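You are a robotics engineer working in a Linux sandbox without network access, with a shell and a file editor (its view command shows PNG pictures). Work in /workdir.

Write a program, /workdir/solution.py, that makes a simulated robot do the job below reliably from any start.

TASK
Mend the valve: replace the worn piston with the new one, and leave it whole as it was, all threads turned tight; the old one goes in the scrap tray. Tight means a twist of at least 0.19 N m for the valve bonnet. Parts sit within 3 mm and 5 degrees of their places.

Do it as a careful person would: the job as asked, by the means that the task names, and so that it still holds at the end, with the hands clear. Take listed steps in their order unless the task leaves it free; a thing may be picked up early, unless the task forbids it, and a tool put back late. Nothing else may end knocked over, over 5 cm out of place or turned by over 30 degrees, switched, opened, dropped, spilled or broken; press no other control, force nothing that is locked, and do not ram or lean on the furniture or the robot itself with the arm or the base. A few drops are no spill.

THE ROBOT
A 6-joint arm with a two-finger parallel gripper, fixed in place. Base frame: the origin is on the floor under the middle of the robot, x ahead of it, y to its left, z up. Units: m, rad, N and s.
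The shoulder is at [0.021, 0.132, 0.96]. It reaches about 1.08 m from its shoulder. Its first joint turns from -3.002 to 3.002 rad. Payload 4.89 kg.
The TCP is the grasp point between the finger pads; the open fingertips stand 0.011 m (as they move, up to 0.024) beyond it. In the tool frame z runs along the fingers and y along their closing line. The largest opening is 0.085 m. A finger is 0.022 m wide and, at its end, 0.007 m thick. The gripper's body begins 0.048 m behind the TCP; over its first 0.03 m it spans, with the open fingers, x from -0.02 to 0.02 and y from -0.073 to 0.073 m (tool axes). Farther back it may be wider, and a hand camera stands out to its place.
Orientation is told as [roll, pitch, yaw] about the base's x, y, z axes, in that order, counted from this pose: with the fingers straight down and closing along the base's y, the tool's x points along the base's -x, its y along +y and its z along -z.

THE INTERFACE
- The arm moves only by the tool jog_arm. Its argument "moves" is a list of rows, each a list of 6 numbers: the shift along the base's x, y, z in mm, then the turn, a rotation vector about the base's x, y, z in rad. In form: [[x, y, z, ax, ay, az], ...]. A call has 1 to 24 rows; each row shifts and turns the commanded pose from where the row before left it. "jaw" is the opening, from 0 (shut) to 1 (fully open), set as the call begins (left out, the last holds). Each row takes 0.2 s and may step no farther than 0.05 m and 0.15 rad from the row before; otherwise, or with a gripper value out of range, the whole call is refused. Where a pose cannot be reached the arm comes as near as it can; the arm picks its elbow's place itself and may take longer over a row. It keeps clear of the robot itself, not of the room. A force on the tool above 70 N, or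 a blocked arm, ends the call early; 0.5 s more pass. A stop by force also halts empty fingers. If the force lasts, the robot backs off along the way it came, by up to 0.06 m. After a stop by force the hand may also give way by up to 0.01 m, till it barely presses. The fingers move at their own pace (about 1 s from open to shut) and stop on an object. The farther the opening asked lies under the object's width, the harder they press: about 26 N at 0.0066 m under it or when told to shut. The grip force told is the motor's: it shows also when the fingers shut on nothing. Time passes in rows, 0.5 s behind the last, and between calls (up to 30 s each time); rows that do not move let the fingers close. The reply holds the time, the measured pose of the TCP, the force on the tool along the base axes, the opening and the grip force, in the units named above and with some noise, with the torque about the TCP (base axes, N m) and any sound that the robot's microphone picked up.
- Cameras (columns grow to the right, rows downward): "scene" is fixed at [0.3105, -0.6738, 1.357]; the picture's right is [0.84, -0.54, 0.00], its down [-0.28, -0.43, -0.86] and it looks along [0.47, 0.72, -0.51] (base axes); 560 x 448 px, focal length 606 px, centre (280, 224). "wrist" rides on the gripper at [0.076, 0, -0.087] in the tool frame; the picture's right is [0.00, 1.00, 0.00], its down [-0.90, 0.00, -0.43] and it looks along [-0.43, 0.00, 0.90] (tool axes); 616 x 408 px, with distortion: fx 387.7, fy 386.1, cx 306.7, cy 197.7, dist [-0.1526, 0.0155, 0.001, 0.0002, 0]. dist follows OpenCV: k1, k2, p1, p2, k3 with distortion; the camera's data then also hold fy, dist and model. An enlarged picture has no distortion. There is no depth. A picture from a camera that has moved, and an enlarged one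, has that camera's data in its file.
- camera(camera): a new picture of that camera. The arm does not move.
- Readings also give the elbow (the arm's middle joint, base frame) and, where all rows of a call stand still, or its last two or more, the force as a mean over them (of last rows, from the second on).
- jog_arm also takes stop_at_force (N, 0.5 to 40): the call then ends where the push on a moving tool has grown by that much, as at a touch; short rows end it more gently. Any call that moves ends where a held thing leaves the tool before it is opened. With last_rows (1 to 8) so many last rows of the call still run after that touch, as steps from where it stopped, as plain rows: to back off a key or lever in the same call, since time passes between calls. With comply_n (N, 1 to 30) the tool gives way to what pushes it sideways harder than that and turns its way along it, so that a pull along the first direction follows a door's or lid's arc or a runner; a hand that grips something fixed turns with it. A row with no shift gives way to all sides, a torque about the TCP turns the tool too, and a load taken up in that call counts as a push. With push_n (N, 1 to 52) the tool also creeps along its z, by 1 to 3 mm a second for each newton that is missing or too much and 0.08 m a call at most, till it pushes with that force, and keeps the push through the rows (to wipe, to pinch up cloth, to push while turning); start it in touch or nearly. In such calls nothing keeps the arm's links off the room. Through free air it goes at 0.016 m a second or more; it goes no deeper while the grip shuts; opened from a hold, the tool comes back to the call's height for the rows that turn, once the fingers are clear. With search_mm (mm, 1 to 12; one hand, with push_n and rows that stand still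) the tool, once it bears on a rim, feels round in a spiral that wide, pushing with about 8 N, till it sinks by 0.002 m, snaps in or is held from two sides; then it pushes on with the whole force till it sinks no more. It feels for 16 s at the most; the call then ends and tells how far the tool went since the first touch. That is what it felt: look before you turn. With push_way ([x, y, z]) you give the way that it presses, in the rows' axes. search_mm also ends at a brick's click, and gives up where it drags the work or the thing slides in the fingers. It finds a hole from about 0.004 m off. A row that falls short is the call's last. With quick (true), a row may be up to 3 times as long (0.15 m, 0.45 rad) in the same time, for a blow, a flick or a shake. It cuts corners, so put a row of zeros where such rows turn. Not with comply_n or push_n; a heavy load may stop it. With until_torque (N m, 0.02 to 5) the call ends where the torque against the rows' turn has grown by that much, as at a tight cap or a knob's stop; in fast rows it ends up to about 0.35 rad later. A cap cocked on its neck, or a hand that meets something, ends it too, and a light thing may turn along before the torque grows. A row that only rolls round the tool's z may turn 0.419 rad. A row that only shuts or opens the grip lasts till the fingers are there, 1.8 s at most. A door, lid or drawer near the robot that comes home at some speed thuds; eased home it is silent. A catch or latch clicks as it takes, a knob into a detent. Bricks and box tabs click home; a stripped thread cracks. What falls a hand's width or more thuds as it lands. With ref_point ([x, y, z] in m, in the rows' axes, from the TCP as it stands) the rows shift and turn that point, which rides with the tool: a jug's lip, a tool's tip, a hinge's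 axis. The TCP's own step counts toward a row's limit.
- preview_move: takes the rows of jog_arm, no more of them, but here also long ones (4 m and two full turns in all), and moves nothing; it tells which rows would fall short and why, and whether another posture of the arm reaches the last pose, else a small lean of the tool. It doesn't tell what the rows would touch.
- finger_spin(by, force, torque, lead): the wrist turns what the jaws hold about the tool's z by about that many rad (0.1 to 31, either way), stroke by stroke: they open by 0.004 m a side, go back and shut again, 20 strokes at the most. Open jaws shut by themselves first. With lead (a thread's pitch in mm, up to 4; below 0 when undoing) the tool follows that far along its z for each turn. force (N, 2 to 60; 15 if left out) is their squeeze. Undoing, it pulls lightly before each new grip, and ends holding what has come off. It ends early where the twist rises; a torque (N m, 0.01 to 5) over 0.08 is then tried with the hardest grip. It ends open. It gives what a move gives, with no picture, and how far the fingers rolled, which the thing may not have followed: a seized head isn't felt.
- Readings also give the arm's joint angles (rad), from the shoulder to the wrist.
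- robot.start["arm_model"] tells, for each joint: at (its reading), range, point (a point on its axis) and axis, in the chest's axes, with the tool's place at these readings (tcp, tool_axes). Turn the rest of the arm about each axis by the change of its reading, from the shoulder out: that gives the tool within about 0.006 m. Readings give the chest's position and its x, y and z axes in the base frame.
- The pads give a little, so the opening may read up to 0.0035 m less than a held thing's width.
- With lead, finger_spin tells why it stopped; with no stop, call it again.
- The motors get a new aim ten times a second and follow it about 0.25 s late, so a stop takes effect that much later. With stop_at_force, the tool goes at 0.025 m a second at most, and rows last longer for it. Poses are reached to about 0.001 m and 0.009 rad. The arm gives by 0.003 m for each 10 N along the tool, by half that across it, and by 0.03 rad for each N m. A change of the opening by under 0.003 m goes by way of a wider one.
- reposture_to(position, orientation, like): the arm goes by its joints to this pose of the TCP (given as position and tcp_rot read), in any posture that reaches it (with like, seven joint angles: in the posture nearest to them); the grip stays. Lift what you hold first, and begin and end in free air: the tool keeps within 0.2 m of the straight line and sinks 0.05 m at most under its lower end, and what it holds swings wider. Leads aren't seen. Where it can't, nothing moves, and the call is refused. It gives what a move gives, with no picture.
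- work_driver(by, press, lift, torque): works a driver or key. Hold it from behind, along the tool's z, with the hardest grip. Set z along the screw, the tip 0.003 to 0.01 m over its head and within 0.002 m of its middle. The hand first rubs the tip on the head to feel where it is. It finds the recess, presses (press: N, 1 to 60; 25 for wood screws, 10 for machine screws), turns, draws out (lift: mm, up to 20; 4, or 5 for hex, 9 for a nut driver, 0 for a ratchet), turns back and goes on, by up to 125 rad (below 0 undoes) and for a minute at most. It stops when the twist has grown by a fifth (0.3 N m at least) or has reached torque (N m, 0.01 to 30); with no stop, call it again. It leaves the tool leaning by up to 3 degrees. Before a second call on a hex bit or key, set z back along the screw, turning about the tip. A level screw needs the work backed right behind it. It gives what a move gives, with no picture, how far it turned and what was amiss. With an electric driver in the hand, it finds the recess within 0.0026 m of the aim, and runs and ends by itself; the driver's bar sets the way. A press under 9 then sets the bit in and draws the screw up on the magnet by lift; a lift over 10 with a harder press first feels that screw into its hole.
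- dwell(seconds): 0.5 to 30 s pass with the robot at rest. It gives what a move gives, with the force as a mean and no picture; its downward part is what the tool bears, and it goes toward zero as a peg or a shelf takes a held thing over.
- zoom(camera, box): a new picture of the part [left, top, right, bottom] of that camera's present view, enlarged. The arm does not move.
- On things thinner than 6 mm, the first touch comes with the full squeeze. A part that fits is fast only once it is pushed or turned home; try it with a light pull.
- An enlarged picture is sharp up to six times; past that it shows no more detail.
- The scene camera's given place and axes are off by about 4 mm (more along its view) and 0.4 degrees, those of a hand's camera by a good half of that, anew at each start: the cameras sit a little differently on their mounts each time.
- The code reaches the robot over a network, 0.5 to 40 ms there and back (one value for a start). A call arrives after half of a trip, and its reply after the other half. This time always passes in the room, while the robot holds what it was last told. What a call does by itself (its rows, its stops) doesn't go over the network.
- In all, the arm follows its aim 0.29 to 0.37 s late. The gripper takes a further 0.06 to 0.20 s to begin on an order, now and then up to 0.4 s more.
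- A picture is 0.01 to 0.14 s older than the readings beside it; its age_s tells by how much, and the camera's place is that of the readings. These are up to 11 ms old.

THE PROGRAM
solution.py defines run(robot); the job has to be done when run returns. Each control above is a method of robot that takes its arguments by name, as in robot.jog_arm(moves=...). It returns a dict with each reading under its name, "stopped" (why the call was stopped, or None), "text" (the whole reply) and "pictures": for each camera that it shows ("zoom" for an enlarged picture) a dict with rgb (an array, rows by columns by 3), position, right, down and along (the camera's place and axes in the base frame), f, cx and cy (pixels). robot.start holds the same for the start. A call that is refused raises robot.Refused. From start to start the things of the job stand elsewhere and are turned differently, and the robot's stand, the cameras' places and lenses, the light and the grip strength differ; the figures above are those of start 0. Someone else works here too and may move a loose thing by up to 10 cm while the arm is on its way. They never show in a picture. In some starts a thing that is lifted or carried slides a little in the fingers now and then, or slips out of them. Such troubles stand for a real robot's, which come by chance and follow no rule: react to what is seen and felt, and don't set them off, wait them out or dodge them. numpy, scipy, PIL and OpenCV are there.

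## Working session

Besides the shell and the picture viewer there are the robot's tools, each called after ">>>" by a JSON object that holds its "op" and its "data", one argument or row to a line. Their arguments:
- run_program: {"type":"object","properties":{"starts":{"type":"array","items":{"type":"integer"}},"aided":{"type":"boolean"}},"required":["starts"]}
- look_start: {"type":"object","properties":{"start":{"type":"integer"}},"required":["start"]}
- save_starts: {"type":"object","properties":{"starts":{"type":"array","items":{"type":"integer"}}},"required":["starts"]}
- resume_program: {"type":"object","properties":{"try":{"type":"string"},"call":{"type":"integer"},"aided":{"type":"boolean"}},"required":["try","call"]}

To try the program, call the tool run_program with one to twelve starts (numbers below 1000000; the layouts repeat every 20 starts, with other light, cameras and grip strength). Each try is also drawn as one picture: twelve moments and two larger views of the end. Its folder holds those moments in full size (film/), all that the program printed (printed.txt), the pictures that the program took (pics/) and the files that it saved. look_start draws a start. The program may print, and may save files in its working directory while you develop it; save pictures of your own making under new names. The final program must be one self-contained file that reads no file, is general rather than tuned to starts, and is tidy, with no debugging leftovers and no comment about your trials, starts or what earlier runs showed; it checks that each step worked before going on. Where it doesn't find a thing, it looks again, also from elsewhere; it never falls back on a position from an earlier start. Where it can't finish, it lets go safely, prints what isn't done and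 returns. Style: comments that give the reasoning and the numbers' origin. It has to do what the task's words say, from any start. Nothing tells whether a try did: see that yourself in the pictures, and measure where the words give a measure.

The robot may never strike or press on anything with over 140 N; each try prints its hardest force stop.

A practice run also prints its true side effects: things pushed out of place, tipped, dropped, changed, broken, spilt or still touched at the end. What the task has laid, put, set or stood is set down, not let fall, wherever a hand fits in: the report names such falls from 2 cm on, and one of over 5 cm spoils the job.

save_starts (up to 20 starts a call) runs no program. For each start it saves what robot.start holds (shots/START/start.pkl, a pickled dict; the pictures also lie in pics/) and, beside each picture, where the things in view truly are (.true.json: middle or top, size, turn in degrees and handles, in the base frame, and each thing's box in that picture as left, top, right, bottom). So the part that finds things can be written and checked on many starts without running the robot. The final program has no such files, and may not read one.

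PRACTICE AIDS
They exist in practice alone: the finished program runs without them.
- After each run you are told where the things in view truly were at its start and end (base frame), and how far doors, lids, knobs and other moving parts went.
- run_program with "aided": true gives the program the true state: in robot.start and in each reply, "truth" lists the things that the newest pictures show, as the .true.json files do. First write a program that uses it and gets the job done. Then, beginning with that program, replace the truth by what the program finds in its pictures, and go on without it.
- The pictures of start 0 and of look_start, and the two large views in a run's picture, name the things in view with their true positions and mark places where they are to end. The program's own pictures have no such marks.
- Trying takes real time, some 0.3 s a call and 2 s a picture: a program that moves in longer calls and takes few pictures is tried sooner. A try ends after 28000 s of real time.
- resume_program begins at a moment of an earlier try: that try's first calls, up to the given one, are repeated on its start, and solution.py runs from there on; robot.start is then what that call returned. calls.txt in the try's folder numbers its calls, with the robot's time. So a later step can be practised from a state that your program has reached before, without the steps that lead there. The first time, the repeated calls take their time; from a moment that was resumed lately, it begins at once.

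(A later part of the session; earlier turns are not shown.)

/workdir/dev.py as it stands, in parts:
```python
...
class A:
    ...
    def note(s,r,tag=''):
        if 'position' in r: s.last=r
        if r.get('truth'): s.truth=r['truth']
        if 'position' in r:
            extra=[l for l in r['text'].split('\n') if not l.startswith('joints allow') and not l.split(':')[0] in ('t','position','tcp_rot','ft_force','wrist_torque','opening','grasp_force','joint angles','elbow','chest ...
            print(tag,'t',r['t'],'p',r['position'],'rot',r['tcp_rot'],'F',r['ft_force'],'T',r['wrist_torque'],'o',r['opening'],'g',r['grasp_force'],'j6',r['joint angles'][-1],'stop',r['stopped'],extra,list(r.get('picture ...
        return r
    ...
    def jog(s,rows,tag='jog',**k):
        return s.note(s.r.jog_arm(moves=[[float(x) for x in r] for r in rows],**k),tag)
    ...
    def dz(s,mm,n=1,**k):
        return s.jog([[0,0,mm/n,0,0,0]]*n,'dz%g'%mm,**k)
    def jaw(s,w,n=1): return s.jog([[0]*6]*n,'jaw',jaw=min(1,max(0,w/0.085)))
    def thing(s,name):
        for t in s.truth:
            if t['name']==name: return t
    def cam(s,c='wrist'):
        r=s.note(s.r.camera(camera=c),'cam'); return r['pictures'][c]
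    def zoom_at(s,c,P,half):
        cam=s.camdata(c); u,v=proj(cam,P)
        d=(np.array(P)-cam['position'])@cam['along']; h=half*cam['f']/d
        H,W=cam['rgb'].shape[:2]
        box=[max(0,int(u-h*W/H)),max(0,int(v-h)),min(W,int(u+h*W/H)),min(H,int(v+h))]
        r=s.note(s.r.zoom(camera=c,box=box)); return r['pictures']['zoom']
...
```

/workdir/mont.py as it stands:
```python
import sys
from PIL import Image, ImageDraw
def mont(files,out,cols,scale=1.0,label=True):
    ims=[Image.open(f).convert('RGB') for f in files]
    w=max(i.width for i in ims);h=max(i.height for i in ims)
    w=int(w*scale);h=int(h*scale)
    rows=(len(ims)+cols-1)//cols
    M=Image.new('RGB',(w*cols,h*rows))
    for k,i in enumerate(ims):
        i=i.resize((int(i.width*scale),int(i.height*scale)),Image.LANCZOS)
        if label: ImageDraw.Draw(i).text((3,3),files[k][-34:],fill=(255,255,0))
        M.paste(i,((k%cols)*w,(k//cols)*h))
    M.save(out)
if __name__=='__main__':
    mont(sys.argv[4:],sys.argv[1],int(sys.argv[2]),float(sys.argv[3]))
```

```bash
cd /workdir; cat > last.sh <<'EOF'
#!/bin/bash
d=$(ls -d /workdir/runs/* | tail -1); echo $d
cd $d/pics; python3 /workdir/mont.py /workdir/v/a.png ${1:-3} ${2:-1.0} $(ls *.png | grep -v ^000)
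EOF
chmod +x last.sh; ./last.sh; cut -c1-200 runs/004_start0/printed.txt | head -40; tail -3 runs/004_start0/calls.txt
```

```text
/workdir/runs/004_start0
go t 3.0 p [0.79, 0.1004, 0.95] rot [0.0, 0.004, 0.0] F [-0.2, -0.2, 0.2] T [0.01, 0.02, 0.04] o 0.0854 g 0.0 j6 -0.047 stop None [] []
go t 4.7 p [0.79, 0.0983, 0.8614] rot [0.0, 0.0, 0.0] F [-0.4, -0.2, 0.1] T [0.0, 0.0, 0.05] o 0.0854 g 0.1 j6 -0.049 stop None [] []
jaw t 7.1 p [0.7896, 0.0999, 0.8621] rot [0.004, -0.004, 0.002] F [-1.4, 3.3, 2.7] T [0.03, 0.07, -0.03] o 0.046 g 25.7 j6 -0.049 stop None ['mean force: [-0.79, 2.52, 1.33]'] []
dz1.5 t 8.1 p [0.7897, 0.0999, 0.8621] rot [0.004, -0.004, 0.002] F [-1.7, 1.0, -1.6] T [-0.04, -0.05, 0.01] o 0.046 g 25.9 j6 -0.049 stop None [] []
dz1.5 t 9.1 p [0.7897, 0.0999, 0.8621] rot [0.002, -0.004, 0.0] F [-1.6, 1.4, -4.2] T [-0.06, -0.03, -0.02] o 0.046 g 25.6 j6 -0.049 stop None [] []
dz1.5 t 10.0 p [0.7897, 0.0999, 0.8621] rot [0.002, -0.002, 0.0] F [-2.1, 2.8, -6.6] T [-0.07, -0.04, -0.01] o 0.046 g 25.3 j6 -0.049 stop None [] []
dz1.5 t 10.9 p [0.7904, 0.0996, 0.8673] rot [0.004, -0.004, 0.002] F [-2.4, 1.6, -1.2] T [0.08, 0.04, -0.02] o 0.046 g 25.8 j6 -0.051 stop None ['heard: pop'] []
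dz1.5 t 11.9 p [0.7903, 0.0997, 0.8673] rot [0.004, -0.004, 0.002] F [-0.3, 0.0, -0.2] T [0.04, 0.02, 0.03] o 0.046 g 25.7 j6 -0.049 stop None [] []
dz1.5 t 12.8 p [0.7901, 0.0997, 0.8691] rot [0.004, -0.004, 0.002] F [-0.4, 0.1, -0.8] T [-0.03, 0.01, 0.0] o 0.046 g 26.0 j6 -0.049 stop None [] []
dz1.5 t 13.8 p [0.7901, 0.0999, 0.8714] rot [0.004, -0.004, 0.002] F [-0.3, 0.2, -0.8] T [-0.02, 0.03, -0.01] o 0.046 g 25.8 j6 -0.049 stop None [] []
dz1.5 t 14.7 p [0.7901, 0.0996, 0.8723] rot [0.004, -0.004, 0.002] F [-0.7, 0.4, 0.4] T [0.01, 0.01, -0.03] o 0.046 g 25.6 j6 -0.049 stop None [] []
dz40 t 16.0 p [0.7914, 0.0996, 0.9132] rot [0.004, -0.004, 0.002] F [0.4, 0.5, 0.6] T [0.01, 0.02, -0.03] o 0.046 g 26.1 j6 -0.049 stop None [] []
go t 17.0 p [0.7922, 0.1003, 0.9293] rot [-0.005, 0.0, 0.001] F [-0.1, -0.4, 0.1] T [0.04, 0.0, -0.01] o 0.046 g 26.0 j6 -0.045 stop None [] []
go t 18.8 p [0.6376, 0.1994, 0.9304] rot [-0.005, 0.0, 0.001] F [-0.1, 0.0, -0.4] T [-0.01, 0.03, 0.01] o 0.046 g 25.5 j6 0.112 stop None [] []
go t 20.3 p [0.6403, 0.201, 0.7775] rot [0.007, 0.002, -0.004] F [0.0, -0.6, -0.2] T [-0.03, -0.02, 0.0] o 0.046 g 25.4 j6 0.115 stop None [] []
dz-20 t 22.5 p [0.6411, 0.1999, 0.7658] rot [0.007, 0.0, -0.004] F [0.3, -0.2, 0.2] T [-0.05, -0.01, -0.03] o 0.046 g 25.7 j6 0.113 stop stopped in row 8: the force on the tool changed by as much as w
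jaw t 24.0 p [0.6411, 0.1999, 0.7658] rot [0.007, 0.002, -0.004] F [0.2, 0.1, 0.1] T [0.01, -0.01, 0.02] o 0.0852 g 0.1 j6 0.113 stop None ['mean force: [0.38, 0.13, 0.12]'] []
dz150 t 25.8 p [0.6423, 0.1997, 0.9155] rot [0.007, 0.0, -0.004] F [0.8, 0.6, 0.1] T [0.02, -0.06, -0.02] o 0.0852 g 0.0 j6 0.112 stop None [] []
go t 27.5 p [0.7909, 0.0994, 0.9287] rot [0.003, -0.002, -0.004] F [-0.1, -0.4, 1.0] T [0.01, 0.01, -0.01] o 0.0852 g 0.1 j6 -0.045 stop None [] []
go t 29.3 p [0.7868, 0.1016, 0.8476] rot [-0.006, 0.004, 0.006] F [0.9, -0.1, -1.6] T [-0.04, 0.02, -0.04] o 0.0852 g 0.2 j6 -0.049 stop None [] []
jaw t 31.7 p [0.7866, 0.101, 0.8479] rot [-0.011, 0.003, 0.003] F [-1.8, -2.4, 0.8] T [-0.04, 0.05, -0.01] o 0.05 g 25.4 j6 -0.047 stop None ['mean force: [-1.04, -1.71, 0.42]'] []
dz1.5 t 32.7 p [0.7866, 0.101, 0.8479] rot [-0.009, 0.003, 0.003] F [-1.8, -2.8, -1.5] T [0.0, 0.02, 0.0] o 0.05 g 25.4 j6 -0.047 stop None [] []
dz1.5 t 33.7 p [0.7866, 0.1009, 0.8506] rot [-0.007, 0.002, 0.005] F [0.4, -0.6, -0.9] T [-0.04, -0.02, 0.02] o 0.05 g 25.0 j6 -0.047 stop None [] []
dz1.5 t 34.6 p [0.7869, 0.1009, 0.8519] rot [-0.007, 0.002, 0.005] F [-0.3, -0.3, -0.5] T [0.0, 0.0, -0.03] o 0.05 g 25.5 j6 -0.047 stop None [] []
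dz1.5 t 35.5 p [0.7862, 0.1001, 0.8535] rot [-0.007, 0.002, 0.005] F [0.3, 0.1, -0.6] T [-0.02, -0.01, 0.02] o 0.05 g 24.8 j6 -0.049 stop None [] []
dz60 t 36.9 p [0.7868, 0.1, 0.9142] rot [-0.007, 0.002, 0.005] F [0.7, 0.4, -1.4] T [0.0, 0.0, -0.02] o 0.05 g 25.2 j6 -0.049 stop None [] []
go t 37.9 p [0.7871, 0.1009, 0.9293] rot [0.0, -0.002, 0.005] F [0.6, -0.6, -1.1] T [-0.01, -0.01, -0.02] o 0.05 g 25.6 j6 -0.051 stop None [] []
go t 39.8 p [0.7185, 0.2999, 0.9313] rot [0.002, -0.002, -0.003] F [-0.8, 0.9, -0.5] T [-0.04, -0.02, 0.02] o 0.05 g 25.5 j6 0.244 stop None [] []
go t 41.4 p [0.7215, 0.3018, 0.792] rot [0.002, 0.003, -0.003] F [0.1, -1.3, -0.7] T [-0.02, -0.04, -0.04] o 0.05 g 25.2 j6 0.246 stop None [] []
dz-20 t 43.4 p [0.7216, 0.2995, 0.782] rot [0.0, 0.003, -0.003] F [0.8, -0.2, 0.3] T [-0.02, -0.02, -0.02] o 0.05 g 25.5 j6 0.244 stop stopped in row 8: the force on the tool changed by as much as was
jaw t 45.2 p [0.7216, 0.2994, 0.782] rot [0.0, 0.003, -0.003] F [0.7, -0.4, -0.2] T [-0.02, -0.04, 0.02] o 0.085 g 0.1 j6 0.243 stop None ['mean force: [-0.16, 0.07, 0.11]'] []
dz150 t 46.9 p [0.7208, 0.3008, 0.9322] rot [0.0, 0.002, -0.003] F [0.6, -0.3, 0.0] T [0.02, 0.02, -0.02] o 0.085 g 0.1 j6 0.244 stop None [] []
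go t 49.0 p [0.7924, 0.0978, 0.9305] rot [0.0, 0.003, -0.003] F [0.6, -0.6, -0.1] T [-0.04, 0.0, 0.0] o 0.085 g 0.1 j6 -0.045 stop None [] []
[{'name': 'new piston', 'centre': [0.694, -0.01, 0.771], 'size': [0.042, 0.042, 0.062], 'yaw': 69.0, 'tilt': 0, 'foot_top_z': [0.74, 0.802]}, {'name': 'chrome rose', 'centre': [0.725, 0.299, 0.754], '
go t 51.0 p [0.7898, 0.1001, 0.8246] rot [0.002, -0.003, 0.004] F [-0.5, -0.3, 0.3] T [0.03, -0.01, 0.03] o 0.085 g 0.0 j6 -0.052 stop None [] []
jaw t 53.3 p [0.7899, 0.1, 0.8244] rot [0.002, -0.002, 0.004] F [0.4, 0.0, 0.6] T [-0.16, -0.1, 0.04] o 0.0586 g 25.5 j6 -0.052 stop None ['mean force: [0.1, -0.19, -0.11]'] []
42 51.1 s camera
43 53.3 s jog_arm
44 53.4 s zoom
```

View /workdir/v/a.png

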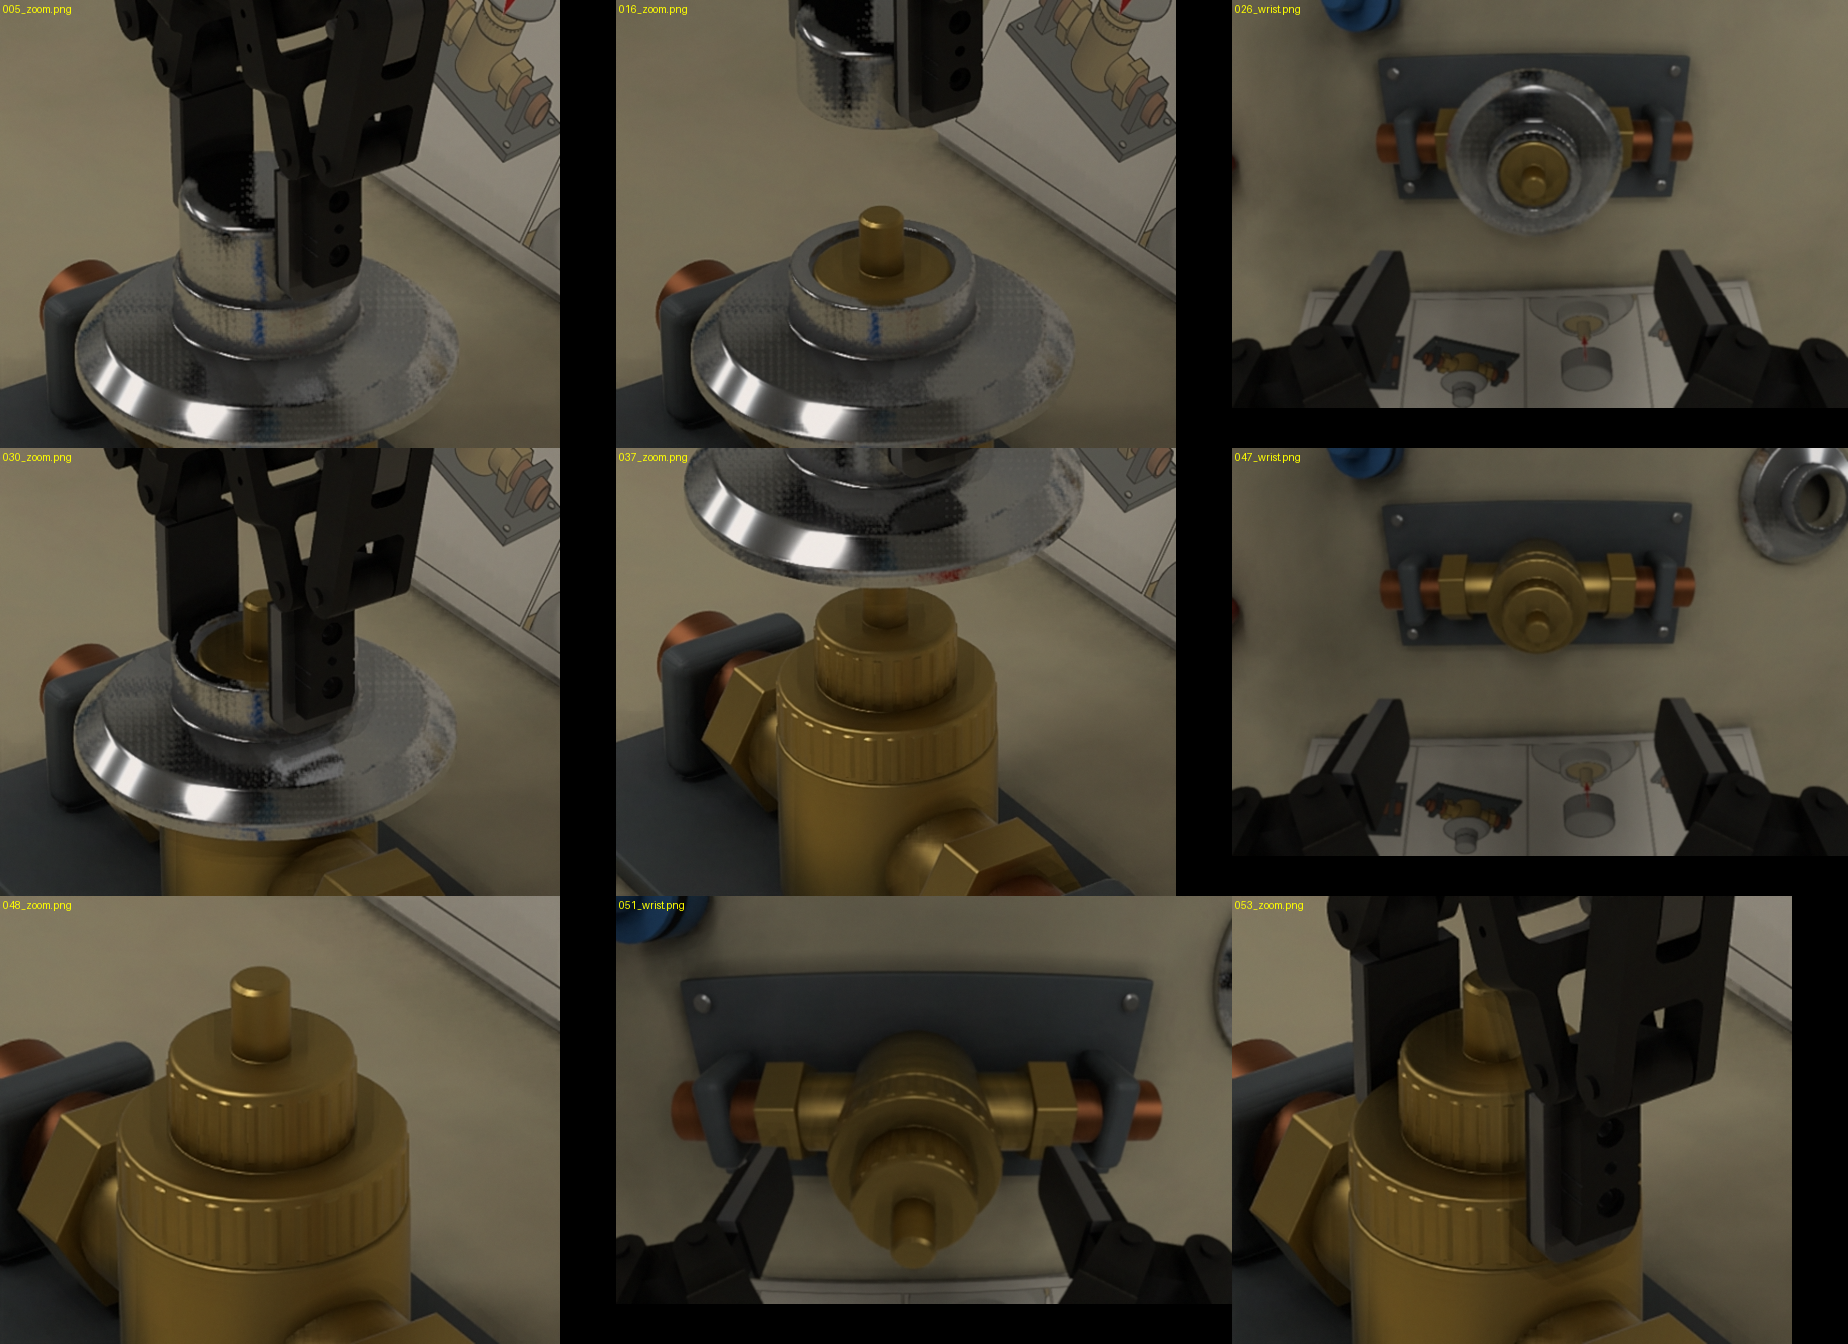

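```bash
cd /workdir; cat > exp.py <<'EOF'
def run(robot):
    a=A(robot); V=np.array([0.79,0.1,0])
    a.jog([[0]*6]*3)
    for i in range(6): a.jog([[0,0,0,0,0,0.03]])
    for i in range(7): a.jog([[0,0,0,0,0,0.13]]*3+[[0]*6]*3)
    a.cam('scene'); print(a.thing('valve bonnet'))
    a.jaw(0.075); a.jog([[0,0,0,0,0,-0.4]]*7); a.zoom_at('scene',V+[0,0,0.82],0.045)
    r=a.note(robot.finger_spin(by=-6.28,force=20,lead=-2)); 
    a.zoom_at('scene',V+[0,0,0.82],0.045);print(a.thing('valve bonnet'))
    r=a.note(robot.finger_spin(by=-6.28,force=20,lead=-2)); 
    a.zoom_at('scene',V+[0,0,0.82],0.045);print(a.thing('valve bonnet'))
    r=a.note(robot.finger_spin(by=-6.28,force=20,lead=-2)); 
    a.zoom_at('scene',V+[0,0,0.82],0.045);print(a.thing('valve bonnet'))
EOF
cat dev.py exp.py > solution.py
```

```text
(no output)
```

>>> {"op": "resume_program", "data": {
  "try": "004_start0",
  "call": 43,
  "aided": true
}}

```text
start 0: the program ran to its end; ended at 197 s after 25 calls; force stops 0; side effects: none; picture: runs/005_start0/film.png
truly, at the start (base frame, m): new piston middle [0.694, -0.01, 0.771], turned 69.0 degrees; chrome rose middle [0.79, 0.1, 0.821], turned -90.0 degrees; push knob middle [0.79, 0.1, 0.848], turned -90.0 degrees; scrap top [0.782, -0.239, 0.744], turned -145.0 degrees
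truly, at the end (base frame, m): new piston middle [0.694, -0.01, 0.771], turned 69.0 degrees; chrome rose middle [0.724, 0.299, 0.754], turned -90.0 degrees; valve bonnet middle [0.79, 0.1, 0.831], turned 76.0 degrees; push knob middle [0.641, 0.2, 0.752], turned -90.0 degrees; scrap top [0.782, -0.239, 0.744], turned -145.0 degrees; valve leaflet middle [1.036, 0.092, 0.873], turned -89.0 degrees; scrap tray middle [0.782, -0.239, 0.757], turned -145.0 degrees
26.2 j6 -1.011 stop None ['mean force: [4.09, -5.44, 1.56]'] []
jog t 65.9 p [0.7898, 0.0993, 0.8238] rot [-0.002, -0.002, 1.349] F [5.0, -2.1, 4.5] T [0.05, 0.1, -0.03] o 0.0588 g 25.2 j6 -1.398 stop None ['mean force: [5.93, -3.08, 3.51]'] []
jog t 67.8 p [0.79, 0.0994, 0.8239] rot [-0.002, 0.002, 1.745] F [8.9, -3.8, 0.4] T [-0.04, 0.05, -0.04] o 0.0588 g 25.5 j6 -1.792 stop None ['mean force: [8.41, -3.83, 1.02]'] []
jog t 69.8 p [0.7903, 0.0995, 0.824] rot [-0.002, 0.002, 2.128] F [5.7, -6.3, 0.7] T [-0.07, -0.17, 0.0] o 0.0588 g 25.9 j6 -2.175 stop None ['mean force: [5.88, -6.07, 1.03]'] []
jog t 71.7 p [0.7904, 0.0997, 0.8245] rot [-0.002, 0.005, 2.522] F [7.9, -3.4, 0.2] T [-0.04, -0.17, -0.07] o 0.0588 g 25.7 j6 -2.567 stop None ['mean force: [7.53, -4.37, 0.66]'] []
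jog t 73.6 p [0.7906, 0.0999, 0.8246] rot [-0.002, 0.002, 2.915] F [6.4, -3.6, 3.3] T [0.2, -0.23, -0.03] o 0.0588 g 25.2 j6 -2.96 stop None ['mean force: [6.5, -4.07, 2.65]'] []
{'name': 'valve bonnet', 'centre': [0.79, 0.1, 0.826], 'size': [0.059, 0.059, 0.05], 'yaw': 76.0, 'tilt': 0, 'foot_top_z': [0.801, 0.851]}
jaw t 75.5 p [0.7906, 0.0998, 0.8246] rot [-0.002, 0.002, 2.915] F [0.1, -0.2, 1.3] T [0.0, 0.06, 0.02] o 0.0757 g 0.0 j6 -2.962 stop None ['mean force: [-0.06, -0.17, 0.13]'] []
jog t 77.6 p [0.7881, 0.1012, 0.8227] rot [-0.002, -0.002, 0.113] F [-0.6, 0.9, 0.6] T [0.0, 0.02, -0.05] o 0.0757 g 0.1 j6 -0.159 stop None [] []
 t 116.2 p [0.7907, 0.1001, 0.8251] rot [-0.009, -0.004, 0.108] F [-0.1, -0.2, -0.3] T [-0.01, 0.02, 0.0] o 0.0736 g 0.1 j6 -0.152 stop None ['mean force: [0.29, -0.11, -0.03]', 'fingers rolled: -6.283', 'strokes: 4'] []
{'name': 'valve bonnet', 'centre': [0.79, 0.1, 0.828], 'size': [0.059, 0.059, 0.05], 'yaw': 76.0, 'tilt': 0, 'foot_top_z': [0.803, 0.853]}
 t 155.9 p [0.7901, 0.1003, 0.8271] rot [-0.021, -0.006, 0.1] F [-1.0, 0.1, 0.8] T [-0.04, 0.02, -0.04] o 0.0736 g 0.2 j6 -0.14 stop None ['mean force: [0.2, -0.05, -0.36]', 'fingers rolled: -6.283', 'strokes: 4'] []
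{'name': 'valve bonnet', 'centre': [0.79, 0.1, 0.83], 'size': [0.059, 0.059, 0.05], 'yaw': 76.0, 'tilt': 0, 'foot_top_z': [0.805, 0.855]}
 t 197.4 p [0.7901, 0.1002, 0.8305] rot [-0.023, 0.0, 0.096] F [0.0, 0.1, 0.5] T [0.02, 0.04, 0.0] o 0.0736 g 0.0 j6 -0.136 stop None ['mean force: [-0.01, 0.01, -0.08]', 'fingers rolled: -6.283', 'strokes: 4'] []
{'name': 'valve bonnet', 'centre': [0.79, 0.1, 0.831], 'size': [0.059, 0.059, 0.05], 'yaw': 76.0, 'tilt': 0, 'foot_top_z': [0.806, 0.856]}
```

```bash
cd /workdir; ./last.sh; cut -c1-500 $(ls -d runs/* | tail -1)/printed.txt | head -40
```

```text
/workdir/runs/005_start0
jog t 54.4 p [0.7893, 0.1001, 0.8235] rot [-0.002, 0.002, 0.0] F [0.5, -1.1, -0.3] T [0.36, -0.02, -0.09] o 0.0588 g 25.6 j6 -0.047 stop None ['mean force: [0.06, 0.33, 0.13]'] []
jog t 55.4 p [0.7893, 0.1001, 0.8235] rot [0.0, 0.002, 0.026] F [-0.8, -1.4, 0.2] T [0.05, 0.0, -0.35] o 0.0588 g 25.2 j6 -0.072 stop None [] []
jog t 56.3 p [0.7892, 0.1001, 0.8234] rot [-0.002, 0.0, 0.052] F [2.3, -0.1, 3.1] T [0.13, 0.0, -0.34] o 0.0588 g 25.5 j6 -0.098 stop None [] []
jog t 57.3 p [0.7892, 0.1001, 0.8234] rot [-0.002, -0.004, 0.085] F [2.4, -0.5, 2.2] T [0.13, 0.0, -0.37] o 0.0588 g 25.5 j6 -0.131 stop None [] []
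jog t 58.2 p [0.7891, 0.1, 0.8234] rot [-0.002, -0.005, 0.112] F [2.8, -0.1, 1.2] T [-0.1, -0.02, -0.32] o 0.0588 g 25.5 j6 -0.159 stop None [] []
jog t 59.1 p [0.7892, 0.1, 0.8234] rot [-0.002, 0.0, 0.143] F [2.1, -4.1, 1.7] T [-0.19, -0.07, -0.34] o 0.0588 g 25.8 j6 -0.188 stop None [] []
jog t 60.1 p [0.7891, 0.1, 0.8234] rot [-0.001, -0.002, 0.173] F [3.0, -1.6, 0.6] T [-0.12, -0.02, -0.3] o 0.0588 g 25.5 j6 -0.218 stop None [] []
jog t 62.0 p [0.7892, 0.0998, 0.8235] rot [-0.002, -0.003, 0.572] F [4.4, -5.5, 0.5] T [0.26, 0.13, -0.02] o 0.0588 g 26.5 j6 -0.62 stop None ['mean force: [4.17, -5.65, 1.94]'] []
jog t 64.0 p [0.7894, 0.0996, 0.8237] rot [-0.002, -0.002, 0.963] F [4.1, -5.0, 2.1] T [0.05, 0.09, -0.03] o 0.0588 g 26.2 j6 -1.011 stop None ['mean force: [4.09, -5.44, 1.56]'] []
jog t 65.9 p [0.7898, 0.0993, 0.8238] rot [-0.002, -0.002, 1.349] F [5.0, -2.1, 4.5] T [0.05, 0.1, -0.03] o 0.0588 g 25.2 j6 -1.398 stop None ['mean force: [5.93, -3.08, 3.51]'] []
jog t 67.8 p [0.79, 0.0994, 0.8239] rot [-0.002, 0.002, 1.745] F [8.9, -3.8, 0.4] T [-0.04, 0.05, -0.04] o 0.0588 g 25.5 j6 -1.792 stop None ['mean force: [8.41, -3.83, 1.02]'] []
jog t 69.8 p [0.7903, 0.0995, 0.824] rot [-0.002, 0.002, 2.128] F [5.7, -6.3, 0.7] T [-0.07, -0.17, 0.0] o 0.0588 g 25.9 j6 -2.175 stop None ['mean force: [5.88, -6.07, 1.03]'] []
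jog t 71.7 p [0.7904, 0.0997, 0.8245] rot [-0.002, 0.005, 2.522] F [7.9, -3.4, 0.2] T [-0.04, -0.17, -0.07] o 0.0588 g 25.7 j6 -2.567 stop None ['mean force: [7.53, -4.37, 0.66]'] []
jog t 73.6 p [0.7906, 0.0999, 0.8246] rot [-0.002, 0.002, 2.915] F [6.4, -3.6, 3.3] T [0.2, -0.23, -0.03] o 0.0588 g 25.2 j6 -2.96 stop None ['mean force: [6.5, -4.07, 2.65]'] []
{'name': 'valve bonnet', 'centre': [0.79, 0.1, 0.826], 'size': [0.059, 0.059, 0.05], 'yaw': 76.0, 'tilt': 0, 'foot_top_z': [0.801, 0.851]}
jaw t 75.5 p [0.7906, 0.0998, 0.8246] rot [-0.002, 0.002, 2.915] F [0.1, -0.2, 1.3] T [0.0, 0.06, 0.02] o 0.0757 g 0.0 j6 -2.962 stop None ['mean force: [-0.06, -0.17, 0.13]'] []
jog t 77.6 p [0.7881, 0.1012, 0.8227] rot [-0.002, -0.002, 0.113] F [-0.6, 0.9, 0.6] T [0.0, 0.02, -0.05] o 0.0757 g 0.1 j6 -0.159 stop None [] []
 t 116.2 p [0.7907, 0.1001, 0.8251] rot [-0.009, -0.004, 0.108] F [-0.1, -0.2, -0.3] T [-0.01, 0.02, 0.0] o 0.0736 g 0.1 j6 -0.152 stop None ['mean force: [0.29, -0.11, -0.03]', 'fingers rolled: -6.283', 'strokes: 4'] []
{'name': 'valve bonnet', 'centre': [0.79, 0.1, 0.828], 'size': [0.059, 0.059, 0.05], 'yaw': 76.0, 'tilt': 0, 'foot_top_z': [0.803, 0.853]}
 t 155.9 p [0.7901, 0.1003, 0.8271] rot [-0.021, -0.006, 0.1] F [-1.0, 0.1, 0.8] T [-0.04, 0.02, -0.04] o 0.0736 g 0.2 j6 -0.14 stop None ['mean force: [0.2, -0.05, -0.36]', 'fingers rolled: -6.283', 'strokes: 4'] []
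{'name': 'valve bonnet', 'centre': [0.79, 0.1, 0.83], 'size': [0.059, 0.059, 0.05], 'yaw': 76.0, 'tilt': 0, 'foot_top_z': [0.805, 0.855]}
 t 197.4 p [0.7901, 0.1002, 0.8305] rot [-0.023, 0.0, 0.096] F [0.0, 0.1, 0.5] T [0.02, 0.04, 0.0] o 0.0736 g 0.0 j6 -0.136 stop None ['mean force: [-0.01, 0.01, -0.08]', 'fingers rolled: -6.283', 'strokes: 4'] []
{'name': 'valve bonnet', 'centre': [0.79, 0.1, 0.831], 'size': [0.059, 0.059, 0.05], 'yaw': 76.0, 'tilt': 0, 'foot_top_z': [0.806, 0.856]}
```

View /workdir/v/a.png

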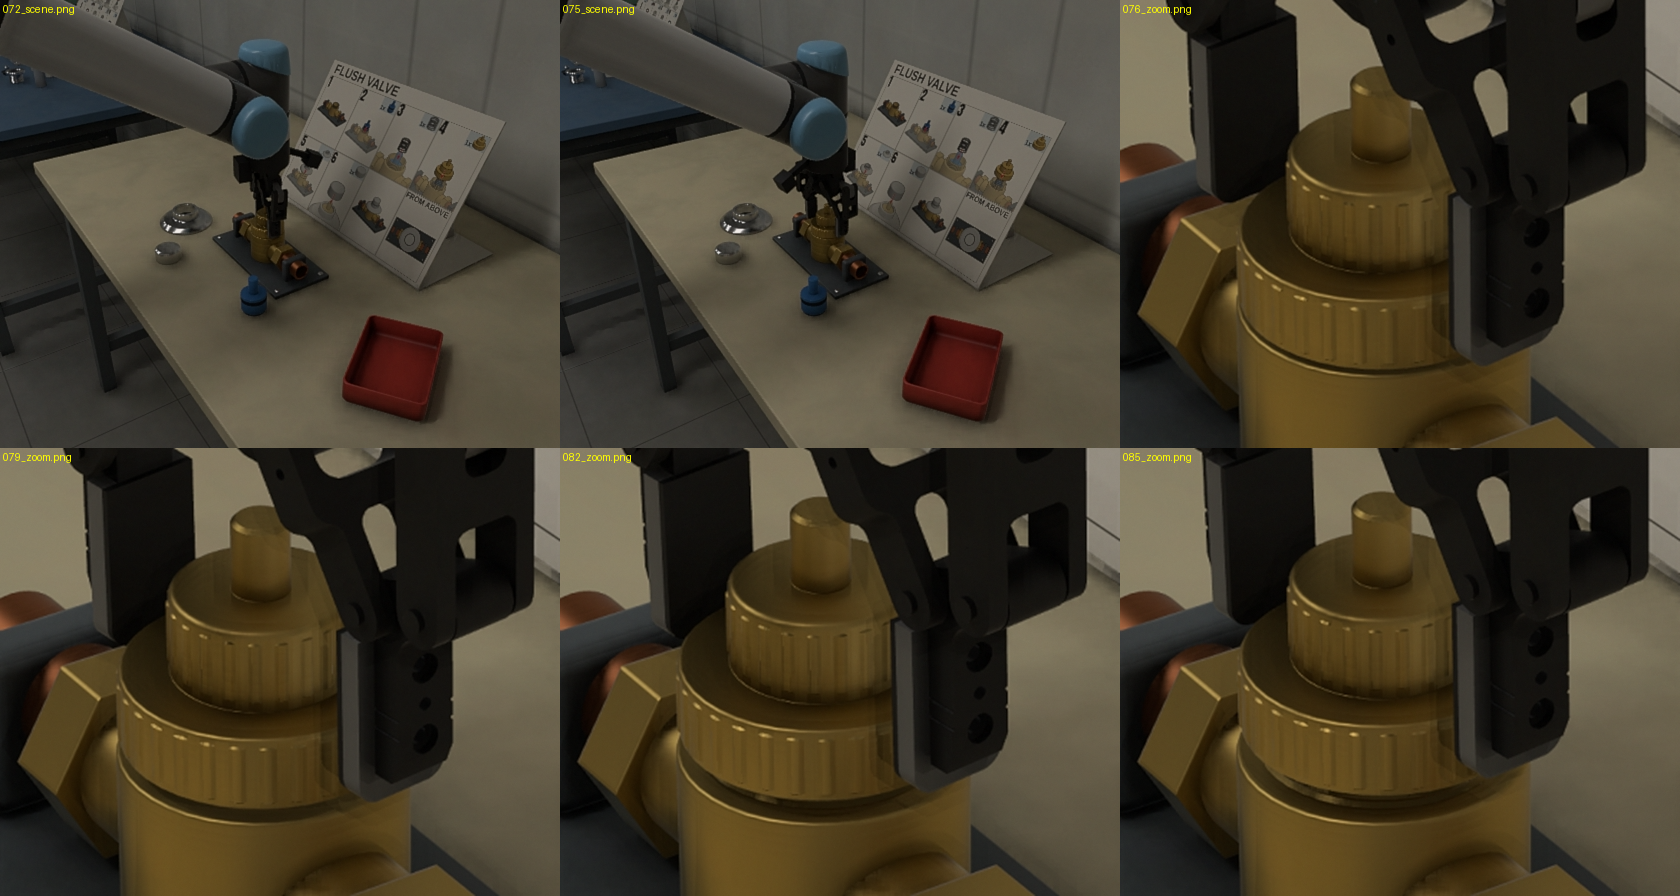

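```bash
cd /workdir; tail -3 runs/005_start0/calls.txt; cat > exp.py <<'EOF'
def run(robot):
    a=A(robot); V=np.array([0.79,0.1,0])
    for i in range(5):
        r=a.note(robot.finger_spin(by=-6.28,force=20,lead=-1.75)); 
        a.zoom_at('scene',V+[0,0,0.82],0.045);print(a.thing('valve bonnet'))
        if r['grasp_force']>5: break
    a.dz(20,4); a.zoom_at('scene',V+[0,0,0.82],0.045);print(a.truth)
    a.dz(40,4); a.zoom_at('scene',V+[0,0,0.82],0.045);print(a.truth)
    a.cam()
EOF
cat dev.py exp.py > solution.py
```

```text
66 156.0 s zoom
67 197.4 s finger_spin
68 197.4 s zoom
```

>>> {"op": "resume_program", "data": {
  "try": "005_start0",
  "call": 67,
  "aided": true
}}

```text
start 0: the program ran to its end; ended at 451 s after 16 calls; force stops 0; side effects: none; picture: runs/006_start0/film.png
truly, at the start (base frame, m): new piston middle [0.694, -0.01, 0.771], turned 69.0 degrees; chrome rose middle [0.79, 0.1, 0.821], turned -90.0 degrees; push knob middle [0.79, 0.1, 0.848], turned -90.0 degrees; scrap top [0.782, -0.239, 0.744], turned -145.0 degrees
truly, at the end (base frame, m): new piston middle [0.694, -0.01, 0.771], turned 69.0 degrees; chrome rose middle [0.724, 0.299, 0.754], turned -90.0 degrees; valve bonnet middle [0.79, 0.1, 0.831], turned -26.0 degrees; push knob middle [0.641, 0.2, 0.752], turned -90.0 degrees; scrap top [0.782, -0.239, 0.744], turned -145.0 degrees; valve leaflet middle [1.036, 0.092, 0.873], turned -89.0 degrees; scrap tray middle [0.782, -0.239, 0.757], turned -145.0 degrees
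 strokes slip, at about 0.73 N m ['mean force: [-0.12, 0.23, -0.02]', 'fingers rolled: -1.937', 'strokes: 6', 'stopped: it turns too hard, or the strokes slip, at about 0.73 N m'] []
{'name': 'valve bonnet', 'centre': [0.79, 0.1, 0.831], 'size': [0.059, 0.059, 0.05], 'yaw': -26.0, 'tilt': 0, 'foot_top_z': [0.806, 0.856]}
dz20 t 449.6 p [0.7895, 0.0993, 0.8728] rot [0.012, 0.002, 0.609] F [0.4, -0.3, -0.3] T [0.01, -0.01, -0.01] o 0.0577 g 0.1 j6 -0.66 stop None [] []
[{'name': 'new piston', 'centre': [0.694, -0.01, 0.771], 'size': [0.042, 0.042, 0.062], 'yaw': 69.0, 'tilt': 0, 'foot_top_z': [0.74, 0.802]}, {'name': 'chrome rose', 'centre': [0.724, 0.299, 0.754], 'size': [0.104, 0.104, 0.029], 'yaw': -90.0, 'tilt': 0, 'foot_top_z': [0.74, 0.769]}, {'name': 'valve bonnet', 'centre': [0.79, 0.1, 0.831], 'size': [0.059, 0.059, 0.05], 'yaw': -26.0, 'tilt': 0, 'foot_top_z': [0.806, 0.856]}, {'name': 'push knob', 'centre': [0.641, 0.2, 0.752], 'size': [0.046, 0.046, 0.024], 'yaw': -90.0, 'tilt': 0, 'foot_top_z': [0.74, 0.763]}, {'name': 'scrap', 'top': [0.782, -0.239, 0.744], 'size': [0.144, 0.104], 'yaw': -145.0}, {'name': 'valve leaflet', 'centre': [1.036, 0.092, 0.873], 'size': [0.42, 0.193, 0.265], 'yaw': -89.0, 'tilt': 0, 'foot_top_z': [0.74, 1.005]}, {'name': 'scrap tray', 'centre': [0.782, -0.239, 0.757], 'size': [0.15, 0.11, 0.035], 'yaw': -145.0, 'tilt': 0, 'foot_top_z': [0.74, 0.775]}]
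dz40 t 451.1 p [0.7895, 0.0991, 0.9119] rot [0.012, 0.002, 0.609] F [-0.2, -0.1, 0.9] T [0.04, -0.01, 0.04] o 0.0577 g 0.1 j6 -0.66 stop None [] []
[{'name': 'new piston', 'centre': [0.694, -0.01, 0.771], 'size': [0.042, 0.042, 0.062], 'yaw': 69.0, 'tilt': 0, 'foot_top_z': [0.74, 0.802]}, {'name': 'chrome rose', 'centre': [0.724, 0.299, 0.754], 'size': [0.104, 0.104, 0.029], 'yaw': -90.0, 'tilt': 0, 'foot_top_z': [0.74, 0.769]}, {'name': 'valve bonnet', 'centre': [0.79, 0.1, 0.831], 'size': [0.059, 0.059, 0.05], 'yaw': -26.0, 'tilt': 0, 'foot_top_z': [0.806, 0.856]}, {'name': 'push knob', 'centre': [0.641, 0.2, 0.752], 'size': [0.046, 0.046, 0.024], 'yaw': -90.0, 'tilt': 0, 'foot_top_z': [0.74, 0.763]}, {'name': 'scrap', 'top': [0.782, -0.239, 0.744], 'size': [0.144, 0.104], 'yaw': -145.0}, {'name': 'valve leaflet', 'centre': [1.036, 0.092, 0.873], 'size': [0.42, 0.193, 0.265], 'yaw': -89.0, 'tilt': 0, 'foot_top_z': [0.74, 1.005]}, {'name': 'scrap tray', 'centre': [0.782, -0.239, 0.757], 'size': [0.15, 0.11, 0.035], 'yaw': -145.0, 'tilt': 0, 'foot_top_z': [0.74, 0.775]}]
```

```bash
cd /workdir; ./last.sh; cut -c1-500 $(ls -d runs/* | tail -1)/printed.txt | head -12
```

```text
/workdir/runs/006_start0
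 t 237.4 p [0.7899, 0.1001, 0.8342] rot [0.026, 0.005, 0.084] F [-0.1, 1.2, 0.4] T [-0.01, 0.0, 0.0] o 0.0736 g 0.0 j6 -0.138 stop None ['mean force: [-0.06, -0.09, -0.26]', 'fingers rolled: -6.283', 'strokes: 4'] []
{'name': 'valve bonnet', 'centre': [0.79, 0.1, 0.831], 'size': [0.059, 0.059, 0.05], 'yaw': 75.0, 'tilt': 0, 'foot_top_z': [0.806, 0.856]}
 t 288.5 p [0.791, 0.099, 0.8384] rot [0.038, 0.002, 0.112] F [1.3, -0.3, -0.1] T [-0.03, 0.04, -0.02] o 0.0736 g 0.0 j6 -0.173 stop None ['mean force: [0.06, 0.09, -0.46]', 'fingers rolled: -6.283', 'strokes: 6'] []
{'name': 'valve bonnet', 'centre': [0.79, 0.1, 0.831], 'size': [0.059, 0.059, 0.05], 'yaw': 40.0, 'tilt': 0, 'foot_top_z': [0.806, 0.856]}
 t 349.4 p [0.7891, 0.1016, 0.848] rot [-0.004, 0.028, -0.951] F [0.0, 0.0, 0.0] T [0.0, 0.02, -0.01] o 0.0736 g 0.2 j6 0.901 stop None ['mean force: [0.25, -0.09, 0.07]', 'fingers rolled: -6.266', 'strokes: 6'] []
{'name': 'valve bonnet', 'centre': [0.79, 0.1, 0.831], 'size': [0.059, 0.059, 0.05], 'yaw': -21.0, 'tilt': 0, 'foot_top_z': [0.806, 0.856]}
 t 399.7 p [0.7887, 0.0985, 0.8508] rot [0.016, 0.0, 0.621] F [-0.1, -0.3, 0.1] T [0.03, 0.0, 0.03] o 0.0577 g 0.0 j6 -0.675 stop it turns too hard, or the strokes slip, at about 0.72 N m ['mean force: [0.13, -0.1, 0.04]', 'fingers rolled: -3.508', 'strokes: 6', 'stopped: it turns too hard, or the strokes slip, at about 0.72 N m'] []
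{'name': 'valve bonnet', 'centre': [0.79, 0.1, 0.831], 'size': [0.059, 0.059, 0.05], 'yaw': -25.0, 'tilt': 0, 'foot_top_z': [0.806, 0.856]}
 t 448.0 p [0.7893, 0.0992, 0.8521] rot [0.012, 0.002, 0.609] F [0.3, -0.1, 0.7] T [0.0, 0.03, 0.05] o 0.0577 g 0.0 j6 -0.66 stop it turns too hard, or the strokes slip, at about 0.73 N m ['mean force: [-0.12, 0.23, -0.02]', 'fingers rolled: -1.937', 'strokes: 6', 'stopped: it turns too hard, or the strokes slip, at about 0.73 N m'] []
{'name': 'valve bonnet', 'centre': [0.79, 0.1, 0.831], 'size': [0.059, 0.059, 0.05], 'yaw': -26.0, 'tilt': 0, 'foot_top_z': [0.806, 0.856]}
dz20 t 449.6 p [0.7895, 0.0993, 0.8728] rot [0.012, 0.002, 0.609] F [0.4, -0.3, -0.3] T [0.01, -0.01, -0.01] o 0.0577 g 0.1 j6 -0.66 stop None [] []
[{'name': 'new piston', 'centre': [0.694, -0.01, 0.771], 'size': [0.042, 0.042, 0.062], 'yaw': 69.0, 'tilt': 0, 'foot_top_z': [0.74, 0.802]}, {'name': 'chrome rose', 'centre': [0.724, 0.299, 0.754], 'size': [0.104, 0.104, 0.029], 'yaw': -90.0, 'tilt': 0, 'foot_top_z': [0.74, 0.769]}, {'name': 'valve bonnet', 'centre': [0.79, 0.1, 0.831], 'size': [0.059, 0.059, 0.05], 'yaw': -26.0, 'tilt': 0, 'foot_top_z': [0.806, 0.856]}, {'name': 'push knob', 'centre': [0.641, 0.2, 0.752], 'size': [0.046, 0.046
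```

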